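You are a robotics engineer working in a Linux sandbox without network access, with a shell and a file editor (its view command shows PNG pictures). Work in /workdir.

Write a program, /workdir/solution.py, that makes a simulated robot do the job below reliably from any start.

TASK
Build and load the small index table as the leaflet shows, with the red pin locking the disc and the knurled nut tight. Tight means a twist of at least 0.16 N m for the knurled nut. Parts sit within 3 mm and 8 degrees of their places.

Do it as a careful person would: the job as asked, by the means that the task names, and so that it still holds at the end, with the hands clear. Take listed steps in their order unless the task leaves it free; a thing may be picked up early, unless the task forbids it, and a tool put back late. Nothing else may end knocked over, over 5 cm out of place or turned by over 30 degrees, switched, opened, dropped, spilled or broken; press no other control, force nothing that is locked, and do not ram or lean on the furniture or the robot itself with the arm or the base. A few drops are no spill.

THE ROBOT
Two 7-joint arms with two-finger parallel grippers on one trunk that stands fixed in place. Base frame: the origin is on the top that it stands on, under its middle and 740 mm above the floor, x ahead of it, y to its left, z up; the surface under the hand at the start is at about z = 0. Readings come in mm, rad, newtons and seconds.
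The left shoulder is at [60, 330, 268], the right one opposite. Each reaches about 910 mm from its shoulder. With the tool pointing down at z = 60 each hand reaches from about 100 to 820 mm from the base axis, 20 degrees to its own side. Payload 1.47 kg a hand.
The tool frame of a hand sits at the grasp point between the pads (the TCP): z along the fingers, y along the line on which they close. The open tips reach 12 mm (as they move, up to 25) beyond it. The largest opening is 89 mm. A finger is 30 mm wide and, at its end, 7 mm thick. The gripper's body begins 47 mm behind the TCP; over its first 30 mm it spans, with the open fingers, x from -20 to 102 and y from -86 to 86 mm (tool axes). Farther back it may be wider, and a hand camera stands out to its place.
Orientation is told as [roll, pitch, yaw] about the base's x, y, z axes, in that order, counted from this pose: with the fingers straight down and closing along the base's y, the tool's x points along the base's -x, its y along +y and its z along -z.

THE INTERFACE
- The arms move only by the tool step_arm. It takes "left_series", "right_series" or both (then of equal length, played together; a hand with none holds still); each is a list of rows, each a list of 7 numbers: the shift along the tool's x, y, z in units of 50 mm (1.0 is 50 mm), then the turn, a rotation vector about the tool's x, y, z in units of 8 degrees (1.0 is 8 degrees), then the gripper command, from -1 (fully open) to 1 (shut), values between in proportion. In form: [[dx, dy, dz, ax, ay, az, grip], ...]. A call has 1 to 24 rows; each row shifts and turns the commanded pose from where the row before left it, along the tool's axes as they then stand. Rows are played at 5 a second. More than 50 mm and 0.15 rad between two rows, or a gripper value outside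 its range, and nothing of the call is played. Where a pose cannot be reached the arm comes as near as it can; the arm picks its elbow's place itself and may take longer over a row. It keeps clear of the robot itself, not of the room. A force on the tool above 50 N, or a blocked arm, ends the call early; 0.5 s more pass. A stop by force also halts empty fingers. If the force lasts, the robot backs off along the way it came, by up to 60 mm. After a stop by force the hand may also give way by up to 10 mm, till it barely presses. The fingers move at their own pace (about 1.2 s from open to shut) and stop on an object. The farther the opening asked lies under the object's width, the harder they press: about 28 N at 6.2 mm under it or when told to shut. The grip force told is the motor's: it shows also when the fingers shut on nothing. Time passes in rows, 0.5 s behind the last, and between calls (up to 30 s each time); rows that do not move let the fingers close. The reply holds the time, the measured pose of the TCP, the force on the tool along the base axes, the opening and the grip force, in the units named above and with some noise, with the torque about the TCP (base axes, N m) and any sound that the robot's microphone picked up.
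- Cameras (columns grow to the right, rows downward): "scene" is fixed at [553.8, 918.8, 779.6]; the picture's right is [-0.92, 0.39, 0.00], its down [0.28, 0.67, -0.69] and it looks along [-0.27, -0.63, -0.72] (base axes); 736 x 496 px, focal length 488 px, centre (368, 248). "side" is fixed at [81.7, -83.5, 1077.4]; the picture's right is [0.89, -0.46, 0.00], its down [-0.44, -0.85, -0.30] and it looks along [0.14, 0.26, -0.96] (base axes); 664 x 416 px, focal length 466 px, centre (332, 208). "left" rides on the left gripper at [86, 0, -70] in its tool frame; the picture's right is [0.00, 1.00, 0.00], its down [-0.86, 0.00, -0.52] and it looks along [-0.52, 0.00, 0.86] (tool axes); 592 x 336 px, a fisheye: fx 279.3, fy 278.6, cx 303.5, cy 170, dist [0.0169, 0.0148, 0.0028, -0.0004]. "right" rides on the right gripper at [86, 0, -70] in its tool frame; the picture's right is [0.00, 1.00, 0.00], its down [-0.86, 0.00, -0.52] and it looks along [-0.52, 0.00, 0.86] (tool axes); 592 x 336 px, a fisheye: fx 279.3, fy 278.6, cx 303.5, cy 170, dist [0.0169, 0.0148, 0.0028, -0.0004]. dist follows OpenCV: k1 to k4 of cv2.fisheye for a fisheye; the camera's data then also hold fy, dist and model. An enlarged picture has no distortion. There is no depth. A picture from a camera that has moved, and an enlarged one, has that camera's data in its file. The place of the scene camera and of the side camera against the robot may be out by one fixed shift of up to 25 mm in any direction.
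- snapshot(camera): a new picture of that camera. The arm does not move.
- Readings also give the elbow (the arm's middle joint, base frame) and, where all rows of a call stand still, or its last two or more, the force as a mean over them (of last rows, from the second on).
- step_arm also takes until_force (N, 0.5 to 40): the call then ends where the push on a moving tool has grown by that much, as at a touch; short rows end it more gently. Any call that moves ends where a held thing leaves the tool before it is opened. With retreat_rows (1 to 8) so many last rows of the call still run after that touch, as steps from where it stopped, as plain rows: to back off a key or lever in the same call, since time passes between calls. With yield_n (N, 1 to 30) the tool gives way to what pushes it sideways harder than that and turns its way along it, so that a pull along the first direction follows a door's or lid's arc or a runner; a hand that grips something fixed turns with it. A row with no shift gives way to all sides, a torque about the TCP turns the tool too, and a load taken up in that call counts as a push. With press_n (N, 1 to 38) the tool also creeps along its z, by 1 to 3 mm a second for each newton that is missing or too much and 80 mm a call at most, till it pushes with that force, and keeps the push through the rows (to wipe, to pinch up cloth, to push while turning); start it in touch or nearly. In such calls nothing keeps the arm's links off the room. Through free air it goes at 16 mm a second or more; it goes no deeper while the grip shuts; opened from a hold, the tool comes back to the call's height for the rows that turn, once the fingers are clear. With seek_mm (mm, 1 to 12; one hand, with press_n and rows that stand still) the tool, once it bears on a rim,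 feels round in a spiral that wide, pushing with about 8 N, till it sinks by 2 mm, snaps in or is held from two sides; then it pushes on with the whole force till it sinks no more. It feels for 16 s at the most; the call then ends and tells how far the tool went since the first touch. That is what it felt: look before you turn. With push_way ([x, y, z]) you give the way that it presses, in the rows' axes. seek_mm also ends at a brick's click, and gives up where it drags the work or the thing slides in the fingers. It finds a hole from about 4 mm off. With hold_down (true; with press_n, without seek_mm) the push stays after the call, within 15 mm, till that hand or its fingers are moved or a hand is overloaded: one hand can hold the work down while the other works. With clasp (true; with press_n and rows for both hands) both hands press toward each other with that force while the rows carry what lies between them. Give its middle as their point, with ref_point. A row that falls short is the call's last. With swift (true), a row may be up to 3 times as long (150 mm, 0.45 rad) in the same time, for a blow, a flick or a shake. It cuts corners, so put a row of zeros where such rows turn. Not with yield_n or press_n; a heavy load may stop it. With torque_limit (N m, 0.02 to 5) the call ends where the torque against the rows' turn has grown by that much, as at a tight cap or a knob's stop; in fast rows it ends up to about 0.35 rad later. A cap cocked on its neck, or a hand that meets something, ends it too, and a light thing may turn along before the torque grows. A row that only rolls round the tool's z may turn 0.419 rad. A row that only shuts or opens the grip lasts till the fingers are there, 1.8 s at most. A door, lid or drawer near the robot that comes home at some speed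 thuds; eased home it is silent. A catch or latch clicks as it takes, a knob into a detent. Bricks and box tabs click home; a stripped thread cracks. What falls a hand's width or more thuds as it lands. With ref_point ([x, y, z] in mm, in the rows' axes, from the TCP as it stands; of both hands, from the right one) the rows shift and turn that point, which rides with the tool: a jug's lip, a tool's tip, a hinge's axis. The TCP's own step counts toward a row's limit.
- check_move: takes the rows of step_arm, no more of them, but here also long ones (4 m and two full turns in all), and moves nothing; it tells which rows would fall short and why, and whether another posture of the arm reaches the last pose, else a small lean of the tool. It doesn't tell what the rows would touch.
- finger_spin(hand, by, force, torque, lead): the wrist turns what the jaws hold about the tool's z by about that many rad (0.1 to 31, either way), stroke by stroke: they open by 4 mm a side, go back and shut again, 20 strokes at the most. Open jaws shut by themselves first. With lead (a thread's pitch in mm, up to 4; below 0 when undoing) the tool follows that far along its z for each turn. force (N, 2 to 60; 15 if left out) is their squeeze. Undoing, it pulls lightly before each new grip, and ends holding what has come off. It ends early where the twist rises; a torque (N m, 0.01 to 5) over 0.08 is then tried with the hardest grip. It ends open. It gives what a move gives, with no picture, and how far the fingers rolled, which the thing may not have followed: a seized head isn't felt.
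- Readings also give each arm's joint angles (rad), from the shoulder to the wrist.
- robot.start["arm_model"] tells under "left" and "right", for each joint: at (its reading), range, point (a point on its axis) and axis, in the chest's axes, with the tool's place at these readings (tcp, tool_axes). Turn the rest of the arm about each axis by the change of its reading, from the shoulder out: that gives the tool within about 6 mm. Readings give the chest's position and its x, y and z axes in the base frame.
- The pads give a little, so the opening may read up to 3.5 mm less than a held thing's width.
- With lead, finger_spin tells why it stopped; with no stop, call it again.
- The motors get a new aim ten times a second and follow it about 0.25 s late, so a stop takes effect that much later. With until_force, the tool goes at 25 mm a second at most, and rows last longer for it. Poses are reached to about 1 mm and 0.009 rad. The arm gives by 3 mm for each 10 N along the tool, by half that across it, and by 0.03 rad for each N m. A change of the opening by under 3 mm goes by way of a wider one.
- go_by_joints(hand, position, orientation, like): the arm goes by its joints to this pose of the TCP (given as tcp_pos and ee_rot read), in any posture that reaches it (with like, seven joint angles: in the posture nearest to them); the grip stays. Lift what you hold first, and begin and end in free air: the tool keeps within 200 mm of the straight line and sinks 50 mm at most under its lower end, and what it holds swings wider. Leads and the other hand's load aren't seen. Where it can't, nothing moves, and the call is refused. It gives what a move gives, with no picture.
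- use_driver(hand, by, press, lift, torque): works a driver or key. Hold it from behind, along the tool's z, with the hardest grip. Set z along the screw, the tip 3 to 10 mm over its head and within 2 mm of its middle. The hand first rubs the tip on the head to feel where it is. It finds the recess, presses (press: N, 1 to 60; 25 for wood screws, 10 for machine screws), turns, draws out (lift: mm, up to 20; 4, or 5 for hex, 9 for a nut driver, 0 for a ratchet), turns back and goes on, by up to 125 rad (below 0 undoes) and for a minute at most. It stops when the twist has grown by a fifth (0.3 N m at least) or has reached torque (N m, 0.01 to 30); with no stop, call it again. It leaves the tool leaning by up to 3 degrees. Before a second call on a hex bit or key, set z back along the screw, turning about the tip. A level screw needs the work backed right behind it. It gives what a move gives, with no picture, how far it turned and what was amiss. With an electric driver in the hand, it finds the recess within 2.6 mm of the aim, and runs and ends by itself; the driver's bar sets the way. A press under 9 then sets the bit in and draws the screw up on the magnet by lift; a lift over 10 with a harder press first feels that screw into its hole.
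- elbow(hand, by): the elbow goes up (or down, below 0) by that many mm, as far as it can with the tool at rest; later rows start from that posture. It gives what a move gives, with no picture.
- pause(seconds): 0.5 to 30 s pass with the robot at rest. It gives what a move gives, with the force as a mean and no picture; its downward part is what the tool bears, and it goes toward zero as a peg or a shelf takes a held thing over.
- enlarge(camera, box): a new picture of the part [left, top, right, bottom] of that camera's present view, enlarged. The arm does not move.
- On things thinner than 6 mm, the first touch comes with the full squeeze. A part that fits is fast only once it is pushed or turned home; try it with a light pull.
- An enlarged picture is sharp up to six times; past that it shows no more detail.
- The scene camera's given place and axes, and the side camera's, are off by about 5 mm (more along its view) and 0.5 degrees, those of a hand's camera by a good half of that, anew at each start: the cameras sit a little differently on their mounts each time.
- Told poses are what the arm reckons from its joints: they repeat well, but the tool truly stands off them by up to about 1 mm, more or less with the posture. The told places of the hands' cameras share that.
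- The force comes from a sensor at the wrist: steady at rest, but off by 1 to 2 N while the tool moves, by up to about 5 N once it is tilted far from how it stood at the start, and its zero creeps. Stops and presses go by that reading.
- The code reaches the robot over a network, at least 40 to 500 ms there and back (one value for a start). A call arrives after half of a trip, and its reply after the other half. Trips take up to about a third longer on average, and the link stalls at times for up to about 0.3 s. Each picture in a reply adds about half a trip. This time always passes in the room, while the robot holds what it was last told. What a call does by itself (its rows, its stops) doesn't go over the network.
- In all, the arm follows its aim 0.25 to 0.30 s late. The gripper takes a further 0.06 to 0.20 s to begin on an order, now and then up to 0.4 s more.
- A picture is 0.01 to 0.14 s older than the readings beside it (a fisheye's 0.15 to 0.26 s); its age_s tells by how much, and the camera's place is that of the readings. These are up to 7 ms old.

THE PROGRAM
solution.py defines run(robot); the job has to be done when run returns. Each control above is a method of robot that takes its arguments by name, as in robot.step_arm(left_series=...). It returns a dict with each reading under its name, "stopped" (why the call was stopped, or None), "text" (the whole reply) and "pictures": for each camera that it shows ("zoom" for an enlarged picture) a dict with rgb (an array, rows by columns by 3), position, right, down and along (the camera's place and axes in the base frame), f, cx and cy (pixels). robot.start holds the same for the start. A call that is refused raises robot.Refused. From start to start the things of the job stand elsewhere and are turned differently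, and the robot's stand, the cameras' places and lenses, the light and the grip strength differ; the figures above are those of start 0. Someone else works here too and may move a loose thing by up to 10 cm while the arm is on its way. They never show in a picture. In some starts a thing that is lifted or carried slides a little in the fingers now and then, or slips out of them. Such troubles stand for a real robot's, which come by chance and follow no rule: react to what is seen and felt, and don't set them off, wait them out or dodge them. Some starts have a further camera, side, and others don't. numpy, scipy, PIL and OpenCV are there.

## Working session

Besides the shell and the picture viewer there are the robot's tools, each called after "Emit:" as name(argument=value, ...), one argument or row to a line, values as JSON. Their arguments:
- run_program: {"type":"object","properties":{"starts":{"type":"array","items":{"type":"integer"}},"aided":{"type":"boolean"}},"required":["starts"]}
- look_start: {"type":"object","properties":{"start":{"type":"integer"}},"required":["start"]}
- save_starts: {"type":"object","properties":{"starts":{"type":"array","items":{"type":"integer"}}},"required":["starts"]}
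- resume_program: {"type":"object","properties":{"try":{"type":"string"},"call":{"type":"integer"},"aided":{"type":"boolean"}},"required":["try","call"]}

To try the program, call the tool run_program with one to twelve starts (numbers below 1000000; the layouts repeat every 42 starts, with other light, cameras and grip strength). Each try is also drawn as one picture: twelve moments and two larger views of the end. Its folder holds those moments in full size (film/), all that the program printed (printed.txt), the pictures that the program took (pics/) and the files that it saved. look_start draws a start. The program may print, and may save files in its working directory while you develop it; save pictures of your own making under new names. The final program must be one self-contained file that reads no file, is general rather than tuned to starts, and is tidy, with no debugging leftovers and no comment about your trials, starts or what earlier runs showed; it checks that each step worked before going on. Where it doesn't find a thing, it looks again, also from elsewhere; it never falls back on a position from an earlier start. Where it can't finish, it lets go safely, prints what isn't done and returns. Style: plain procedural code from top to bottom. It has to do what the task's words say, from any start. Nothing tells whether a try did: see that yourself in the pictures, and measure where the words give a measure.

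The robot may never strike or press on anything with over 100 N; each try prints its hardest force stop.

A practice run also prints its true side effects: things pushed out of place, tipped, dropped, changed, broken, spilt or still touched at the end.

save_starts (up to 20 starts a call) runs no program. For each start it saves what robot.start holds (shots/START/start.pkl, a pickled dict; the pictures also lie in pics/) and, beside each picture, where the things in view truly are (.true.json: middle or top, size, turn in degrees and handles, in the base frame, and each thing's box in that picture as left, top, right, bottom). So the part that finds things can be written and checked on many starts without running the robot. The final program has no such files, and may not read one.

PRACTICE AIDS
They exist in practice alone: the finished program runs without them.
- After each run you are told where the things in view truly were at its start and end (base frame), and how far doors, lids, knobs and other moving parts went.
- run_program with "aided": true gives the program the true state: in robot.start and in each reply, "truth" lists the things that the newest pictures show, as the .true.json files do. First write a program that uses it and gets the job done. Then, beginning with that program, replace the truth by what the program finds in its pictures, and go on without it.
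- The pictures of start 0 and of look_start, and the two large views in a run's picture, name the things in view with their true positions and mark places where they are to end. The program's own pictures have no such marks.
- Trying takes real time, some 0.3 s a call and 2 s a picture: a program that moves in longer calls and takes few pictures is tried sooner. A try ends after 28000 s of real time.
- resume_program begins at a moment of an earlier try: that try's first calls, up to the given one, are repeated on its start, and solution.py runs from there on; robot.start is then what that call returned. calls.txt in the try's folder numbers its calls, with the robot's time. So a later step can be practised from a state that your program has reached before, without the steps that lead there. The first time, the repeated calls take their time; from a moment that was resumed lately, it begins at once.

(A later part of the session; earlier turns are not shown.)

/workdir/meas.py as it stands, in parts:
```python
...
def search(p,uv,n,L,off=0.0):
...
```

Emit:
run_program(
  starts=[1,3,6,10],
)

```text
start 1: the program ran to its end; ended at 777 s after 360 calls; force stops 0; side effects: ix bush is still touched; picture: runs/016_start1/film.png
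truly, at the start (base frame, mm): index table base middle [219.0, 79.0, 66.0], turned -92.0 degrees; thrust bearing middle [174.0, 395.0, 7.0], turned -28.0 degrees; spindle spacer middle [66.0, 475.0, 8.0], turned 103.0 degrees; lock block middle [320.0, 582.0, 10.0], turned -141.0 degrees; lock bush middle [247.0, 613.0, 11.0], turned 129.0 degrees; index disc middle [385.0, 366.0, 11.0], turned -86.0 degrees; hub cover middle [427.0, 526.0, 5.0], turned 152.0 degrees; nest block middle [281.0, -103.0, 7.0], turned 149.0 degrees; test piece middle [355.0, 245.0, 11.0], turned 89.0 degrees; nest block middle [467.0, -101.0, 7.0], turned -169.0 degrees; test piece middle [375.0, -75.0, 11.0], turned -31.0 degrees; nest block middle [379.0, 109.0, 7.0], turned -32.0 degrees; test piece middle [394.0, -177.0, 11.0], turned 101.0 degrees; nest block middle [447.0, 33.0, 7.0], turned 88.0 degrees; test piece middle [352.0, 19.0, 11.0], turned 149.0 degrees; sensor arm middle [549.0, -124.0, 13.0], turned -42.0 degrees
truly, at the end (base frame, mm): index table base middle [219.0, 79.0, 66.0], turned -92.0 degrees; thrust bearing middle [174.0, 395.0, 7.0], turned -28.0 degrees; spindle spacer middle [66.0, 475.0, 8.0], turned 103.0 degrees; lock block middle [168.0, 52.0, 25.0], turned -92.0 degrees; lock bush middle [168.0, 52.0, 49.0], turned 6.0 degrees; index disc middle [385.0, 366.0, 11.0], turned -86.0 degrees; hub cover middle [427.0, 526.0, 5.0], turned 152.0 degrees; nest block middle [281.0, -103.0, 7.0], turned 149.0 degrees; test piece middle [355.0, 245.0, 11.0], turned 89.0 degrees; nest block middle [467.0, -101.0, 7.0], turned -169.0 degrees; test piece middle [375.0, -75.0, 11.0], turned -31.0 degrees; nest block middle [379.0, 109.0, 7.0], turned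 -32.0 degrees; test piece middle [394.0, -177.0, 11.0], turned 101.0 degrees; nest block middle [447.0, 33.0, 7.0], turned 88.0 degrees; test piece middle [352.0, 19.0, 11.0], turned 149.0 degrees; sensor arm middle [549.0, -124.0, 13.0], turned -42.0 degrees
^^^
  File "/workdir/exp1.py", line 48, in experiment
    raise SystemError('end')
SystemError: end

done 1 real 1004

start 3: the program ran to its end; ended at 587 s after 341 calls; force stops 0; side effects: ix bush is still touched; picture: runs/016_start3/film.png
truly, at the start (base frame, mm): index table base middle [209.0, -34.0, 66.0], turned 72.0 degrees; thrust bearing middle [356.0, -55.0, 7.0], turned 169.0 degrees; spindle spacer middle [430.0, -119.0, 8.0], turned -5.0 degrees; lock block middle [396.0, 361.0, 10.0], turned -165.0 degrees; lock bush middle [347.0, 104.0, 11.0], turned -73.0 degrees; index disc middle [386.0, 226.0, 11.0], turned -92.0 degrees; hub cover middle [214.0, 393.0, 5.0], turned -20.0 degrees; nest block middle [172.0, -298.0, 7.0], turned 63.0 degrees; test piece middle [422.0, 51.0, 11.0], turned -108.0 degrees; nest block middle [539.0, -310.0, 7.0], turned -25.0 degrees; test piece middle [243.0, -243.0, 11.0], turned 0.0 degrees; nest block middle [314.0, -207.0, 7.0], turned -156.0 degrees; test piece middle [376.0, -128.0, 11.0], turned -52.0 degrees; nest block middle [314.0, -299.0, 7.0], turned -131.0 degrees; test piece middle [521.0, -418.0, 11.0], turned 152.0 degrees; sensor arm middle [396.0, -246.0, 13.0], turned -89.0 degrees
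truly, at the end (base frame, mm): index table base middle [209.0, -34.0, 66.0], turned 72.0 degrees; thrust bearing middle [356.0, -55.0, 7.0], turned 169.0 degrees; spindle spacer middle [430.0, -119.0, 8.0], turned -5.0 degrees; lock block middle [266.0, -21.0, 25.0], turned 72.0 degrees; lock bush middle [266.0, -22.0, 49.0], turned 5.0 degrees; index disc middle [386.0, 226.0, 11.0], turned -92.0 degrees; hub cover middle [214.0, 393.0, 5.0], turned -20.0 degrees; nest block middle [172.0, -298.0, 7.0], turned 63.0 degrees; test piece middle [422.0, 51.0, 11.0], turned -108.0 degrees; nest block middle [539.0, -310.0, 7.0], turned -25.0 degrees; test piece middle [243.0, -243.0, 11.0], turned 0.0 degrees; nest block middle [314.0, -207.0, 7.0], turned -156.0 degrees; test piece middle [376.0, -128.0, 11.0], turned -52.0 degrees; nest block middle [314.0, -299.0, 7.0], turned -131.0 degrees; test piece middle [521.0, -418.0, 11.0], turned 152.0 degrees; sensor arm middle [396.0, -246.0, 13.0], turned -89.0 degrees
^^^
  File "/workdir/exp1.py", line 48, in experiment
    raise SystemError('end')
SystemError: end

done 1 real 764

start 6: the program ran to its end; ended at 540 s after 312 calls; force stops 0; side effects: ix bush is still touched; picture: runs/016_start6/film.png
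truly, at the start (base frame, mm): index table base middle [305.0, 105.0, 66.0], turned -90.0 degrees; thrust bearing middle [186.0, 310.0, 7.0], turned -13.0 degrees; spindle spacer middle [421.0, 106.0, 8.0], turned -69.0 degrees; lock block middle [471.0, 198.0, 10.0], turned 20.0 degrees; lock bush middle [304.0, 460.0, 11.0], turned -94.0 degrees; index disc middle [379.0, 334.0, 11.0], turned -83.0 degrees; hub cover middle [317.0, 548.0, 5.0], turned 7.0 degrees; nest block middle [128.0, 79.0, 7.0], turned -84.0 degrees; test piece middle [357.0, -217.0, 11.0], turned 161.0 degrees; nest block middle [359.0, -285.0, 7.0], turned 120.0 degrees; test piece middle [300.0, -221.0, 11.0], turned 35.0 degrees; nest block middle [170.0, -176.0, 7.0], turned 110.0 degrees; test piece middle [254.0, -78.0, 11.0], turned 123.0 degrees; nest block middle [136.0, 3.0, 7.0], turned -151.0 degrees; test piece middle [346.0, -55.0, 11.0], turned 19.0 degrees; sensor arm middle [640.0, -207.0, 13.0], turned -170.0 degrees
truly, at the end (base frame, mm): index table base middle [305.0, 105.0, 66.0], turned -90.0 degrees; thrust bearing middle [186.0, 310.0, 7.0], turned -13.0 degrees; spindle spacer middle [421.0, 106.0, 8.0], turned -69.0 degrees; lock block middle [255.0, 75.0, 25.0], turned 0.0 degrees; lock bush middle [257.0, 75.0, 52.0], turned 158.0 degrees; index disc middle [379.0, 334.0, 11.0], turned -83.0 degrees; hub cover middle [317.0, 548.0, 5.0], turned 7.0 degrees; nest block middle [128.0, 79.0, 7.0], turned -84.0 degrees; test piece middle [357.0, -217.0, 11.0], turned 161.0 degrees; nest block middle [359.0, -285.0, 7.0], turned 120.0 degrees; test piece middle [300.0, -221.0, 11.0], turned 35.0 degrees; nest block middle [170.0, -176.0, 7.0], turned 110.0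 degrees; test piece middle [254.0, -78.0, 11.0], turned 123.0 degrees; nest block middle [136.0, 3.0, 7.0], turned -151.0 degrees; test piece middle [346.0, -55.0, 11.0], turned 19.0 degrees; sensor arm middle [640.0, -207.0, 13.0], turned -170.0 degrees
^^^
  File "/workdir/exp1.py", line 48, in experiment
    raise SystemError('end')
SystemError: end

done 1 real 712

start 10: the program ran to its end; ended at 459 s after 233 calls; force stops 0; side effects: ix bush is still touched; picture: runs/016_start10/film.png
truly, at the start (base frame, mm): index table base middle [286.0, 231.0, 66.0], turned 179.0 degrees; thrust bearing middle [135.0, 425.0, 7.0], turned -151.0 degrees; spindle spacer middle [111.0, 525.0, 8.0], turned 94.0 degrees; lock block middle [348.0, 632.0, 10.0], turned -75.0 degrees; lock bush middle [458.0, 176.0, 11.0], turned -177.0 degrees; index disc middle [400.0, 449.0, 11.0], turned -77.0 degrees; hub cover middle [308.0, 705.0, 5.0], turned 80.0 degrees; nest block middle [237.0, -7.0, 7.0], turned -12.0 degrees; test piece middle [430.0, 234.0, 11.0], turned 99.0 degrees; nest block middle [148.0, -47.0, 7.0], turned -41.0 degrees; test piece middle [427.0, 106.0, 11.0], turned 53.0 degrees; nest block middle [282.0, -87.0, 7.0], turned -155.0 degrees; test piece middle [362.0, -150.0, 11.0], turned -168.0 degrees; nest block middle [620.0, -117.0, 7.0], turned -125.0 degrees; test piece middle [538.0, -44.0, 11.0], turned -140.0 degrees; sensor arm middle [380.0, 23.0, 13.0], turned 16.0 degrees
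truly, at the end (base frame, mm): index table base middle [286.0, 231.0, 66.0], turned 179.0 degrees; thrust bearing middle [135.0, 425.0, 7.0], turned -151.0 degrees; spindle spacer middle [111.0, 525.0, 8.0], turned 94.0 degrees; lock block middle [259.0, 280.0, 29.0], turned 180.0 degrees; lock bush middle [260.0, 279.0, 51.0], turned 78.0 degrees; index disc middle [400.0, 449.0, 11.0], turned -77.0 degrees; hub cover middle [308.0, 705.0, 5.0], turned 80.0 degrees; nest block middle [237.0, -7.0, 7.0], turned -12.0 degrees; test piece middle [430.0, 234.0, 11.0], turned 99.0 degrees; nest block middle [148.0, -47.0, 7.0], turned -41.0 degrees; test piece middle [427.0, 106.0, 11.0], turned 53.0 degrees; nest block middle [282.0, -87.0, 7.0], turned -155.0 degrees; test piece middle [362.0, -150.0, 11.0], turned -168.0 degrees; nest block middle [620.0, -117.0, 7.0], turned -125.0 degrees; test piece middle [538.0, -44.0, 11.0], turned -140.0 degrees; sensor arm middle [380.0, 23.0, 13.0], turned 16.0 degrees
^^^
  File "/workdir/exp1.py", line 48, in experiment
    raise SystemError('end')
SystemError: end

done 1 real 606
```

```bash
cd /workdir && grep -h -e TRIAL -e released -e trace runs/016_start*/log.txt | cut -c1-220 | head -80
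```

```text
[109 290s] TRIAL B off [-0.92  0.6 ] h0 14.5 h1 13.7 h2 13.5 t 18 moved [ 0.  -0.2] F [ 0.7 -1.1  4.8] pivot 0.3 (0.99)
[133 296s]     trace 13.6/2.8 13.5/3.0 13.7/2.9 13.8/0.9 13.7/2.7 13.5/3.9 21
[135 334s] TRIAL D off [-0.83  0.24] h0 13.7 h1 13.5 h2 13.6 t 36 moved [-1.5 -0.3] F [0.8 2.5 3.9] pivot 0.2 (0.97)
[140 340s]     trace 13.4/-0.3 9.5/0.3 2
[142 348s] TRIAL E off [ 0.12 -0.5 ] h0 13.7 h1 9.5 h2 0.0 t 4 moved [-0.4  0.7] F [ 0.2 -0.6  0.3] pivot 0.2 (0.85)
[144 350s]    released z 0.3 tilt 1.6 s 0.81
[151 366s] TRIAL - off [ 0.59 -0.04] h0 10.8 h1 10.8 h2 -0.5 t 0 moved [0. 0.] F [-0.2 -0.3  0.1] pivot 2.9 (0.97)
[153 367s]    released z 0.5 tilt 2.7 s 0.80
[160 383s] TRIAL - off [0.44 0.4 ] h0 10.2 h1 10.2 h2 -0.2 t 0 moved [0. 0.] F [-0.2 -0.6  0. ] pivot 2.8 (0.87)
[162 384s]    released z 0.9 tilt 2.8 s 0.81
[170 403s] TRIAL B off [-0.45 -0.1 ] h0 13.7 h1 -0.4 h2 -0.4 t 5 moved [0.5 1.2] F [-0.6 -0.2  1.6] pivot 3.0 (0.77)
[172 404s]    released z 0.5 tilt 2.8 s 0.81
[186 415s]     trace 13.5/2.9 13.5/3.2 13.5/3.1 13.6/2.5 12.0/-0.2 8.1/0.1 9
[188 435s] TRIAL D off [-0.46 -0.88] h0 13.6 h1 8.1 h2 -0.3 t 16 moved [-0.8  1.4] F [ 0.1 -0.3  0.1] pivot 3.3 (0.86)
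[190 436s]    released z 0.1 tilt 2.3 s 0.79
[197 448s]     trace 13.2/0.2 9.8/0.1 2
[199 456s] TRIAL E off [-0.43 -0.14] h0 13.5 h1 9.8 h2 0.1 t 4 moved [-0.5 -0.3] F [-0.2 -0.5  0.1] pivot 1.9 (0.90)
[201 458s]    released z 0.2 tilt 2.1 s 0.80
[211 468s]     trace 13.8/2.9 13.6/1.8 13.8/2.6 13.7/3.8 9.3/0.4 5
[213 485s] TRIAL F off [0.55 0.37] h0 14.0 h1 9.3 h2 -0.2 t 13 moved [-0.6 -1.5] F [-0.5 -0.5  0.4] pivot 4.2 (0.89)
[215 486s]    released z 0.7 tilt 2.9 s 0.82
[223 505s] TRIAL A off [-0.16  0.51] h0 14.0 h1 -0.1 h2 -0.2 t 5 moved [-0.3  0.3] F [-0.5 -1.2  0.6] pivot 3.2 (0.77)
[225 506s]    released z 0.4 tilt 2.8 s 0.81
[233 526s] TRIAL B off [0.64 0.75] h0 13.7 h1 -0.2 h2 -0.2 t 6 moved [-1.6  0.1] F [-0.8 -0.4  1. ] pivot 3.1 (0.77)
[235 528s]    released z 0.5 tilt 2.6 s 0.79
[247 539s]     trace 13.5/2.8 13.5/2.7 13.5/2.8 13.8/3.8 12.7/0.2 8.8/0.9 7
[249 555s] TRIAL D off [0.17 0.75] h0 13.5 h1 8.8 h2 -0.2 t 12 moved [0.6 0.5] F [-0.8 -2.1  0.9] pivot 3.5 (0.87)
[251 558s]    released z 0.6 tilt 2.8 s 0.82
[262 568s]     trace 13.7/0.7 13.8/0.9 14.0/0.7 13.7/2.5 12.4/-0.1 8.6/0.0 6
[264 585s] TRIAL E off [-0.14 -1.05] h0 13.7 h1 8.6 h2 0.0 t 13 moved [-1.4 -0.4] F [-0.5  0.2  0. ] pivot 3.8 (0.86)
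[266 587s]    released z 0.7 tilt 2.6 s 0.79
[278 598s]     trace 14.0/2.9 14.0/4.0 14.0/3.0 13.7/3.5 14.0/2.7 11.9/0.2 7
[280 620s] TRIAL F off [0.92 0.12] h0 14.1 h1 11.9 h2 -0.2 t 18 moved [-1.1  2. ] F [-0.5 -0.1  0.2] pivot 1.7 (0.94)
[282 622s]    released z 0.4 tilt 2.1 s 0.83
[290 640s] TRIAL A off [ 0.61 -0.23] h0 14.0 h1 0.1 h2 0.0 t 5 moved [0.2 0.7] F [-0.5 -0.2  0.8] pivot 0.1 (0.80)
[292 642s]    released z 0.5 tilt 2.6 s 0.81
[300 660s] TRIAL B off [ 0.1  -0.91] h0 13.9 h1 -0.1 h2 -0.1 t 6 moved [-0.8  1.4] F [-0.4  0.2  1. ] pivot 3.1 (0.76)
[302 662s]    released z 0.4 tilt 2.6 s 0.79
[318 673s]     trace 13.6/3.2 13.6/2.8 13.6/2.5 13.6/2.4 11.9/-0.4 6.9/-0.4 11
[320 696s] TRIAL D off [ 0.65 -0.66] h0 13.7 h1 6.9 h2 -0.3 t 20 moved [-1.2 -0.2] F [-0.3 -0.1 -0.4] pivot 3.4 (0.88)
[322 698s]    released z 0.8 tilt 2.8 s 0.81
[329 709s]     trace 13.3/-0.1 8.7/-0.6 2
[331 717s] TRIAL E off [-0.84 -0.03] h0 13.7 h1 8.7 h2 -0.4 t 4 moved [-0.7  0.2] F [-0.3 -0.2 -0.6] pivot 4.2 (0.88)
[333 719s]    released z 0.1 tilt 2.2 s 0.81
[347 730s]     trace 13.6/2.4 13.6/3.2 13.7/2.5 13.6/2.7 13.6/2.6 13.5/3.3 9
[349 754s] TRIAL F off [0.62 0.88] h0 13.6 h1 13.5 h2 13.5 t 22 moved [-0.6 -0.5] F [ 0.2 -0.2  3.3] pivot 2.8 (0.97)
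[355 767s] TRIAL A off [-0.42  0.95] h0 13.7 h1 -0.1 h2 -0.1 t 5 moved [-0.4 -0.3] F [-0.4 -0.4  1. ] pivot 3.1 (0.79)
[357 769s]    released z -0.2 tilt 2.1 s 0.81
[129 253s]     trace 15.1/2.6 15.0/3.3 15.0/1.4 14.9/2.9 13.4/-0.1 8.0/-0.5 16
[131 278s] TRIAL D off [-0.44 -0.89] h0 15.1 h1 8.0 h2 1.1 t 23 moved [0.4 1.5] F [ 0.6 -0.2 -0.5] pivot 3.2 (0.86)
[133 280s]    released z 0.9 tilt 2.4 s 0.80
[142 289s]     trace 13.7/2.7 13.9/0.2 12.3/0.3 8.6/-0.2 4
[144 299s] TRIAL E off [0.   1.08] h0 13.8 h1 8.6 h2 -0.0 t 7 moved [0.5 0.1] F [ 0.2 -0.5 -0.2] pivot 3.7 (0.86)
[146 300s]    released z -0.1 tilt 1.2 s 0.81
[155 309s]     trace 13.8/3.4 14.0/2.9 14.0/1.1 11.7/-0.2 4
[157 321s] TRIAL F off [ 0.53 -0.26] h0 13.9 h1 11.7 h2 -0.0 t 9 moved [-1.9 -0.3] F [-0.1  0.  -0.2] pivot 1.2 (0.99)
[159 322s]    released z 0.3 tilt 1.1 s 0.83
[167 337s] TRIAL A off [0.91 0.09] h0 14.3 h1 0.1 h2 -0.0 t 5 moved [0.  0.4] F [0.6 0.1 0.8] pivot 3.0 (0.78)
[169 338s]    released z -0.4 tilt 1.3 s 0.81
[177 355s] TRIAL B off [ 0.77 -0.39] h0 14.0 h1 -0.0 h2 -0.0 t 6 moved [-1.9  0.9] F [ 0.2 -0.4  0.5] pivot 1.2 (0.79)
[179 356s]    released z 0.8 tilt 0.9 s 0.82
[186 368s] TRIAL - off [-0.37 -0.27] h0 10.3 h1 10.3 h2 -0.1 t 0 moved [0. 0.] F [ 0.3 -0.4 -0.2] pivot 3.5 (0.97)
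[188 370s]    released z 0.7 tilt 1.1 s 0.83
[195 379s]     trace 13.9/2.7 10.3/0.1 2
[197 386s] TRIAL E off [-0.27 -0.8 ] h0 13.9 h1 10.3 h2 -0.0 t 4 moved [-1.1 -0.3] F [0.1 0.5 0.1] pivot 0.7 (0.90)
[199 387s]    released z -0.1 tilt 1.2 s 0.81
[210 396s]     trace 13.9/3.2 13.9/2.7 14.1/3.0 13.9/2.2 13.9/2.9 8.4/0.2 6
[212 412s] TRIAL F off [-0.37  0.81] h0 14.0 h1 8.4 h2 0.1 t 13 moved [ 0.7 -0.4] F [-1.2 -0.9  0.2] pivot 1.1 (0.85)
[214 413s]    released z 0.4 tilt 1.2 s 0.82
[222 428s] TRIAL A off [0.42 0.24] h0 13.7 h1 -0.2 h2 -0.3 t 4 moved [-0.1 -0.8] F [-0.1 -0.3  1.3] pivot 1.2 (0.80)
[224 430s]    released z -0.1 tilt 2.0 s 0.81
[232 458s] TRIAL B off [ 0.54 -0.55] h0 13.9 h1 12.5 h2 12.3 t 17 moved [-0.7  0.8] F [0.9 0.2 5.9] pivot 14.6 (1.00)
[111 225s]     trace 13.0/-0.1 1
[113 230s] TRIAL F off [0.02 0.42] h0 15.6 h1 13.0 h2 1.7 t 2 moved [0.5 0.1] F [-0.1  0.2 -0.1] pivot 2.7 (0.94)
[115 231s]    released z 0.8 tilt 1.8 s 0.83
[123 248s] TRIAL A off [-0.52  0.64] h0 14.1 h1 0.4 h2 0.3 t 7 moved [ 2.7 -0.3] F [-0.1  0.6  1. ] pivot 1.5 (0.80)
[125 250s]    released z 0.3 tilt 1.0 s 0.81
[132 262s] TRIAL - off [-0.56  0.64] h0 11.4 h1 11.4 h2 -0.4 t 0 moved [0. 0.] F [ 0.   0.  -0.1] pivot 0.2 (0.98)
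[134 264s]    released z -0.2 tilt 1.4 s 0.84
[149 273s]     trace 13.3/3.0 13.3/3.1 13.2/3.4 13.6/2.8 13.3/3.6 10.9/-0.2 10
```

```bash
cd /workdir && wc src/*.py && cat exp1.py
```

```text
   96   389  3033 src/p1_geo.py
  183  1340  9693 src/p2_parts.py
  141   924  7109 src/p3_see.py
  117   883  6664 src/p3b_find.py
  131   834  6744 src/p3c_room.py
  160   963  7424 src/p4_move.py
  152  1028  7874 src/p5_look.py
  117   839  6371 src/p6_plan.py
  314  1496 12775 src/p7_act.py
 1411  8696 67687 total
import devrun,core as C,numpy as np
from core import *
log=devrun.log
def spiral(n,pitch,ds):
    s=ds*np.arange(1,n+1);r=np.sqrt(s*pitch/np.pi);t=2*np.pi*r/pitch
    return np.c_[r*np.cos(t),r*np.sin(t)]
def slide(job,hand,tool,h0,press,ds,chunk,pitch=.5,rmax=1.8,**kw):
    P=np.vstack([[0,0],spiral(int(np.pi*rmax**2/pitch/ds),pitch,ds)]);D=np.diff(P,axis=0);R=job.aim[hand][:3,:3];way=(-R[2]).tolist();tr=[]
    for k in range(0,len(D),chunk):
        rows=[[float(v) for v in (*(R.T@np.r_[d,0])/50,0,0,0,1)] for d in D[k:k+chunk]]
        job.reply=job.robot.r.step_arm(**{hand+'_series':rows},press_n=press,push_way=way,**kw);devrun.S['n']+=1
        h=height_over(job,hand,tool);tr.append((round(h,1),round(job.reply[hand+'_force'][2],1)))
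        if h<h0-2.2: break
    job.aim[hand]=told_pose(job.reply,hand);log('    trace',' '.join(f'{a}/{b}' for a,b in tr[:3]+tr[3:][-3:]),len(tr))
def pivot(job,plan):
    v=photo_of_load(job,plan);E=v.tool@plan.held;fr=level(*carry(E,plan.point),heading(v.tool[:3,1])-90)
    P,s=best_fit(v,'bush',[twisted(fr,[0,0,0,0,a,0])@E for a in(0,8,-8,16,-16,24,-24)],[1,.5,1,.2,6,1],[finger_screen(v.tool,plan.width)],fr,.93)
    return angle_between(P,E),s
def experiment(job,plan):
    hand=plan.hand;rng=np.random.default_rng(int(job.reply['time_s']*10));tool=plan.target@inverse(plan.held);centre=tool
    for n in range(20):
        mode='ABDEF'[(n+S0)%5];a=rng.uniform(0,6.28);off=rng.uniform(.4,1.1)*np.array([np.cos(a),np.sin(a)])
        move(job,hand,[shifted(centre,*off,17)],3)
        h0=sink(job,hand,tool,11,step=.7,force=3);t0=job.reply['time_s'];p0=told_pose(job.reply,hand)
        caught=h0>12.5
        if caught:
            way=(-job.aim[hand][2,:3]).tolist()
            if mode=='A': stand(job,hand,press_n=3,seek_mm=2,push_way=way)
            if mode=='B': stand(job,hand,press_n=5,seek_mm=1.5,push_way=way)
            if mode=='D': slide(job,hand,tool,h0,3,.25,4)
            if mode=='E': slide(job,hand,tool,h0,2,.3,6)
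            if mode=='F': slide(job,hand,tool,h0,3,.3,8,yield_n=2.5)
        h1=height_over(job,hand,tool);t1=job.reply['time_s'];F=np.array(job.reply[hand+'_force']);d=(told_pose(job.reply,hand)-p0)[:2,3]
        pv=pivot(job,plan)
        h2=sink(job,hand,tool,-1,step=1.2,force=5)
        log(f'TRIAL {mode if caught else "-"} off {off} h0 {h0:.1f} h1 {h1:.1f} h2 {h2:.1f} t {t1-t0:.0f} moved {d} F {F} pivot {pv[0]:.1f} ({pv[1]:.2f})')
        if h2<12:
            set_fingers(job,hand,28)
            v=photo_of_load(job,plan)
            P,s=best_fit(v,'bush',[shifted(plan.target,z=z) for z in (0,3,6,9,12)],[1,1,3,3,3,1],[finger_screen(v.tool,28)],pose(plan.target[:3,3]),.9)
            log(f'   released z {P[2,3]-20.5:.1f} tilt {angle_between(P,plan.target):.1f} s {s:.2f}')
            if P[2,3]>23.5: break
            move(job,hand,[centre],3);job.opening[hand],job.grip[hand]=21,1.0;stand(job,hand,3)
            move(job,hand,[shifted(centre,z=17)],3)
        else:
            rise(job,hand,6)
            if pv[0]>8: break
    raise SystemError('end')
def main(robot):
    global S0,sink,move
    S0=int(abs(robot.start['left_tcp_pos'][0]))%5
    ph=C.press_home
    C.press_home=lambda job,plan:experiment(job,plan) if plan.thing.kind=='bush' else ph(job,plan)
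    del C.STEPS[1]
    devrun.KEEP=False
    devrun.main(robot,upto=2)
```

```bash
cd /workdir && grep -h TRIAL runs/016_start*/log.txt | python3 -c "
import sys,re,collections
d=collections.defaultdict(list)
for l in sys.stdin:
    m=re.search(r'TRIAL (\S) .*h0 (\S+) h1 (\S+) h2 (\S+) t (\S+) .*pivot (\S+)',l)
    d[m[1]].append((float(m[4]),float(m[5]),float(m[6])))
for k,v in sorted(d.items()):
    print(k,len(v),'ok',sum(a<5 for a,_,_ in v),'t',sum(b for _,b,_ in v)/len(v),'maxpivot',max(c for *_,c in v))
"; cat src/p1_geo.py src/p2_parts.py
```

```text
- 18 ok 17 t 0.0 maxpivot 17.0
A 9 ok 9 t 5.888888888888889 maxpivot 4.6
B 10 ok 8 t 8.1 maxpivot 24.1
D 9 ok 6 t 22.88888888888889 maxpivot 3.5
E 9 ok 8 t 8.777777777777779 maxpivot 4.2
F 11 ok 8 t 12.363636363636363 maxpivot 22.4
"""Builds and loads the small index table.

The hand cameras find the parts and their seats by fitting simple solid models to
the edges in the pictures. Each part is then gripped, measured in the fingers,
lowered onto its seat under a force guard and checked there.
Lengths are in mm and angles in degrees; a pose is a 4 x 4 matrix.
"""
import functools
import heapq
import itertools
from types import SimpleNamespace

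import cv2
import numpy as np
from scipy import ndimage
from scipy.spatial.transform import Rotation

# ------------------------------------------------------------------ the robot

HANDS = ("left", "right")
SHOULDER = {"left": np.array([60.0, 330.0, 268.0]), "right": np.array([60.0, -330.0, 268.0])}
SIDE = {"left": 1, "right": -1}
DOWN = np.diag([-1.0, 1.0, -1.0])
PARK_JOINTS = [-1.309, -0.335, 0.0, 2.087, 0.0, 1.39, 0.0]
MOUNT = np.array([[0, -0.8558, -0.5173, 86.4], [1, 0, 0, 0], [0, -0.5173, 0.8558, -69.2], [0, 0, 0, 1]])
FULL_OPEN = 88.8


# ------------------------------------------------------------------ geometry

def pose(place=(0, 0, 0), axes=np.eye(3)):
    matrix = np.eye(4)
    matrix[:3, :3], matrix[:3, 3] = axes, place
    return matrix


def turn(x=0.0, y=0.0, z=0.0):
    return Rotation.from_rotvec([x, y, z], degrees=True).as_matrix()


def level(x, y, z=0.0, yaw=0.0):
    return pose((x, y, z), turn(z=yaw))


def shifted(matrix, x=0.0, y=0.0, z=0.0):
    return pose((x, y, z)) @ matrix


def inverse(matrix):
    return np.linalg.inv(matrix)


def carry(matrix, points):
    return np.asarray(points, float) @ matrix[:3, :3].T + matrix[:3, 3]


def apart(a, b):
    return float(np.linalg.norm(a[:3, 3] - b[:3, 3]))


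def angle_between(a, b):
    return float(np.degrees(Rotation.from_matrix(a[:3, :3].T @ b[:3, :3]).magnitude()))


def heading(vector):
    return float(np.degrees(np.arctan2(vector[1], vector[0])))


def tool_axes(yaw, tilt=0.0):
    """The fingers point down, leaning about their closing line; tilt lifts the camera."""
    return turn(z=yaw) @ turn(y=tilt) @ DOWN


def polar(hand, tool):
    """A tool pose as its arm sees it: radius, bearing, height, wrist turn, roll, tilt."""
    arm = tool[:3, 3] - SHOULDER[hand]
    yaw, roll, tilt = Rotation.from_matrix(tool[:3, :3] @ DOWN).as_euler("ZXY", degrees=True)
    bearing = heading(arm)
    return np.array([np.hypot(arm[0], arm[1]), bearing, tool[2, 3], (yaw - bearing) % 360, roll, tilt])


def from_polar(hand, values):
    radius, bearing, height, wrist, roll, tilt = values
    place = SHOULDER[hand] + turn(z=bearing) @ [radius, 0, 0]
    axes = Rotation.from_euler("ZXY", [wrist + bearing, roll, tilt], degrees=True).as_matrix()
    return pose((place[0], place[1], height), axes @ DOWN)


def finger_reach(opening):
    """How far the finger tips stand beyond the TCP at this opening."""
    return np.sqrt(55.0 ** 2 - (35.47 - (FULL_OPEN - opening) / 2) ** 2) - 30.04


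def grip_command(opening):
    return float(np.interp(opening, [0, 8, 22, 44.8, 66.8, FULL_OPEN], [1, 0.8, 0.5, 0, -0.5, -1]))


# ------------------------------------------------------------------ the parts

def prism(is_round, length, width, bottom, top, x, y, edges, solid):
    """An upright prism, with points along those of its edges that show: top, bottom, vertical."""
    a, b, points, ways = length / 2, width / 2, [np.zeros((0, 3))], [np.zeros((0, 3))]

    def add(px, py, pz, way):
        points.append(np.column_stack(np.broadcast_arrays(x + px, y + py, pz)))
        ways.append(np.broadcast_to(way, points[-1].shape))

    for z in [z for z, mark in ((top, "t"), (bottom, "b")) if mark in edges]:
        if is_round:
            t = np.linspace(0, 2 * np.pi, int(np.clip(a * 3 + 8, 12, 60)), endpoint=False)
            add(a * np.cos(t), a * np.sin(t), z, np.column_stack([-np.sin(t), np.cos(t), 0 * t]))
            continue
        along, across = (np.linspace(-0.76, 0.76, int(np.clip(h, 6, 20))) * h for h in (a, b))
        for side in (-1, 1):
            add(along, side * b, z, [1.0, 0, 0])
            add(side * a, across, z, [0, 1.0, 0])
    heights = bottom + (top - bottom) * np.linspace(0.2, 0.8, int(np.clip((top - bottom) / 2.2, 3, 16)))
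    if "v" in edges and not is_round:
        for i, j in itertools.product((-1, 1), repeat=2):
            add(i * a, j * b, heights, [0, 0, 1.0])
    return SimpleNamespace(round=is_round, half=np.array([a, b]), bottom=bottom, top=top, solid=solid,
                           middle=np.array([x, y], float), points=np.vstack(points), ways=np.vstack(ways),
                           flanks=heights if is_round and "v" in edges else None)


def box(length, width, bottom, top, x=0.0, y=0.0, edges="tbv", solid=True):
    return prism(False, length, width, bottom, top, x, y, edges, solid)


def rod(diameter, bottom, top, x=0.0, y=0.0, edges="tbv", solid=True):
    return prism(True, diameter, diameter, bottom, top, x, y, edges, solid)


def hole(diameter, top, x=0.0, y=0.0):
    return rod(diameter, top, top, x, y, "t", False)


def pocket(length, width, top, x=0.0, y=0.0):
    return box(length, width, top, top, x, y, "t", False)


SPINDLE, SOCKET, POST = (-20.0, 0.0), (29.5, -49.5), (92.0, 0.0)
LOCK_HOLES = [(a * 49.5, b * 49.5) for a in (-1, 1) for b in (-1, 1)]
DOWELS = [p for a in (-1, 1) for b in (-1, 1) for p in ((a * 56, b * 19), (a * 19, b * 56))]

# Each part stands on its own origin, the way up that it is fitted.
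SHAPES = {
    "base": [box(218, 148, 0, 15, edges="t"), box(35.4, 35.4, 15, 22.8, *SOCKET, edges="tb"),
             pocket(27.5, 27.5, 22.8, *SOCKET), rod(11.9, 15, 72.8, *SPINDLE),
             rod(7.8, 73, 89, *SPINDLE, edges="v"), hole(5.9, 91, *SPINDLE),
             box(19.3, 19.3, 15, 105, *POST), box(12, 12, 105, 130.2, *POST, edges="tv")],
    "block": [box(26, 26, 0, 20), hole(15.8, 20)],
    "bearing": [rod(41.4, 0, 14, edges="tb"), hole(12.7, 14)],
    "bush": [rod(21, 14.5, 22), hole(8.65, 22), rod(14, 0, 14.5, edges="bv")],
    "spacer": [rod(28, 0, 16), hole(12.7, 16)],
    "disc": [rod(170, 0, 8, edges="t"), rod(43, 8, 22, edges="tb"), hole(12.6, 22)]
            + [hole(9.3, 8, *p) for p in LOCK_HOLES] + [rod(5, 8, 16.5, *p, edges="bv") for p in DOWELS],
    "pin": [rod(8, 2, 24, edges="v"), rod(4.5, 0, 2, edges="b"), rod(16, 24, 31, edges="bv"),
            rod(18, 31, 34, edges=""), rod(22, 34, 48.2, edges="tv"), rod(18, 48.2, 50.2, edges="t")],
    "cover": [rod(48, 0, 9), hole(12.7, 9)],
    "nut": [rod(34, 6.5, 21.5), hole(8.5, 21.5), rod(20, 0, 6.5, edges="")],
    "nest": [box(50, 36, 0, 13, edges="tb"), pocket(26, 20, 13), hole(5.9, 13, 19), hole(5.9, 13, -19)],
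    "piece": [box(25.3, 19.3, 0, 8), box(11.7, 15.7, 8, 22)],
    "arm": [box(80, 24, 0, 13, edges="tb"), box(24, 24, 13, 25, 28, edges="t"),
            pocket(12.8, 12.8, 25, 28), hole(13.6, 13, -28.5)],
    "sensor": [rod(12, 0, 17, edges="bv"), rod(18, 17, 22, edges=""), rod(12, 22, 36.3, edges="v"),
               rod(14, 36.3, 47), rod(11.7, 47, 48.5, edges="")],
    "holder": [box(80, 40, 0, 19, edges="tb"), hole(13.6, 19, -17.5), hole(9.5, 19, 17.5)],
    "socket": [box(35.4, 35.4, 15, 22.8, edges="tb"), pocket(27.5, 27.5, 22.8)],
    "wheel": [rod(170, 0, 8, edges="t"), rod(43, 8, 22, edges="tb"), hole(12.6, 22)],
}
COUNT = dict(base=1, disc=1, block=1, bearing=1, bush=1, spacer=1, pin=1, cover=1, nut=1, nest=4, piece=4,
             arm=1, sensor=1, holder=1)

UPRIGHT = np.eye(4)


def on_side(height):
    return pose((0, 0, height), turn(y=90))


# How parts lie on the bench: model, pose, the turn after which it looks the same, colours and where they show.
RESTS = [
    ("socket", UPRIGHT, 90, [("white", (0, 15.7, 23))]),
    ("wheel", UPRIGHT, 0, [("grey", (14, 0, 22))]),
    ("block", UPRIGHT, 90, [("dark", (10.5, 0, 20))]),
    ("bearing", UPRIGHT, 0, [("grey", (14, 0, 14)), ("grey", (-14, 0, 14))]),
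    ("bush", UPRIGHT, 0, [("yellow", (7.3, 0, 22)), ("yellow", (-7.3, 0, 22)), ("yellow", (0, 7.3, 22))]),
    ("spacer", UPRIGHT, 0, [("blue", (10, 0, 16)), ("blue", (-10, 0, 16))]),
    ("pin", on_side(11), 360, [("red", (0, 0, 41)), ("red", (0, 0, 28)), ("grey", (0, 0, 6)), ("grey", (0, 0, 16))]),
    ("cover", UPRIGHT, 0, [("dark", (15, 0, 9)), ("dark", (-15, 0, 9))]),
    ("nut", UPRIGHT, 0, [("yellow", (10, 0, 21.5)), ("yellow", (-10, 0, 21.5))]),
    ("nest", UPRIGHT, 180, [("white", (0, 14, 13)), ("white", (0, -14, 13))]),
    ("piece", UPRIGHT, 180, [("grey", (0, 0, 22))]),
    ("arm", UPRIGHT, 360, [("blue", (-5, 0, 13)), ("blue", (37, 0, 25))]),
    ("sensor", UPRIGHT, 0, [("yellow", (0, 0, 48.5))]),
    ("holder", UPRIGHT, 360, [("dark", (0, 0, 19)), ("dark", (32, 0, 19)), ("dark", (-32, 0, 19))]),
]


def hull_points(shapes, spacing=5.0):
    """Points spread over the surfaces of the solids."""
    points = []
    for s in [s for s in shapes if s.solid]:
        spans = (*zip(-s.half, s.half), (s.bottom, s.top))
        grid = np.stack(np.meshgrid(*(np.linspace(a, b, int(np.ceil((b - a) / spacing)) + 1) for a, b in spans)), -1)
        skin = np.ones(grid.shape[:3], bool)
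        skin[1:-1, 1:-1, 1:-1] = False
        grid = grid[skin]
        if s.round:
            grid[:, :2] *= (abs(grid[:, :2]).max(1) / np.maximum(np.hypot(grid[:, 0], grid[:, 1]), 1e-9))[:, None]
        points.append(grid + [*s.middle, 0])
    return np.vstack(points)


HULL = {kind: hull_points(shapes) for kind, shapes in SHAPES.items()}
MIDDLE = {kind: (points.min(0) + points.max(0)) / 2 for kind, points in HULL.items()}
RADIUS = {kind: float(np.linalg.norm(HULL[kind] - MIDDLE[kind], axis=1).max()) for kind in HULL}


def middle(kind, place):
    return carry(place, MIDDLE[kind])


def grip(width, bottom, top, lows, way=None, breadth=0.0, x=0.0, slides=(0, -8, 8), gap=3.5, cost=0.0):
    """Two faces that the pads can hold, or a round flank if no way is given: their distance, their extent, how
    low the finger tips may go, how far aside the pads may sit, and how far they open to let go."""
    frames = [level(x, 0, (bottom + top) / 2, yaw - 90) for yaw in (range(0, 180, 15) if way is None else [way])]
    face = [(u, 0, v) for u in np.linspace(-0.5, 0.5, 9) * breadth for v in np.linspace(-0.5, 0.5, 21) * (top - bottom)]
    return SimpleNamespace(width=width, frames=frames, face=np.array(face), lows=lows, slides=slides, gap=gap, cost=cost)


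def by_ends(length, breadth, cost=2.0):
    """A grip on the top and the bottom of a part that lies on its side."""
    spec = grip(length, -breadth / 2, breadth / 2, (), 90, breadth, cost=cost)
    spec.frames = [pose((0, 0, length / 2), turn(x=90))]
    return spec


GRIPS = {
    "block": [grip(26, 0, 20, (10,), way, 26) for way in (0, 90)],
    "bearing": [grip(42, 0, 14, (7.8, 2))],
    "bush": [grip(21, 14.5, 22, (15.8, 8))],
    "spacer": [grip(28, 0, 16, (4,))],
    "disc": [grip(43, 8, 22, (10,))],
    "pin": [grip(22, 34, 48.2, (33,)), grip(8, 2, 24, (), cost=2), by_ends(50.2, 5)],
    "cover": [grip(48, 0, 9, (1.6,))],
    "nut": [grip(34, 6.5, 21.5, (9,))],
    "nest": [grip(50, 0, 13, (2.5,), 0, 36, slides=(0, -10, 10, -19, 19, -22, 22), gap=2.5), grip(36, 0, 13, (2.5,), 90, 50)],
    "piece": [grip(12, 8, 22, (10,), 0, 16), grip(16, 8, 22, (10,), 90, 12)],
    "arm": [grip(24, 0, 25, (4,), 90, 24, 28), grip(24, 13, 25, (15,), 0, 24, 28, cost=1),
            grip(24, 0, 13, (2,), 90, 30, -12, cost=2)],
    "sensor": [grip(14, 36.3, 47, (33,))],
}
SYMMETRY = dict(block=90, disc=90, nest=180, piece=180, arm=360)


def step(name, kind, host, seat, depth):
    """One step of the leaflet: the seat is told in the base's frame, depth is how far the part sinks into it."""
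    return SimpleNamespace(name=name, kind=kind, host=host, seat=seat, depth=depth)


NEST_SEATS = [level(*SPINDLE, 53, 90 * k) @ level(56, 0, 0, 90) for k in range(4)]
STEPS = [
    step("lock block", "block", "base", level(*SOCKET, 15), 8),
    step("thrust bearing", "bearing", "base", level(*SPINDLE, 15), 76),
    step("lock bush", "bush", "lock block", level(*SOCKET, 20.5), 14.5),
    step("spindle spacer", "spacer", "base", level(*SPINDLE, 29), 62),
    step("index disc", "disc", "base", level(*SPINDLE, 45), 46),
    step("red pin", "pin", "index disc", level(*SOCKET, 29), 24),
    step("hub cover", "cover", "base", level(*SPINDLE, 67), 24),
    step("knurled nut", "nut", "base", level(*SPINDLE, 76), 15),
    *(step(f"nest block {k + 1}", "nest", "index disc", seat, 9) for k, seat in enumerate(NEST_SEATS)),
    *(step(f"test piece {k + 1}", "piece", f"nest block {k + 1}", shifted(seat, z=6.7), 6.3)
      for k, seat in enumerate(NEST_SEATS)),
    step("sensor arm", "arm", "base", level(64, 0, 105), 26),
    step("sensor", "sensor", "sensor arm", level(35.5, 0, 101), 17),
]
```

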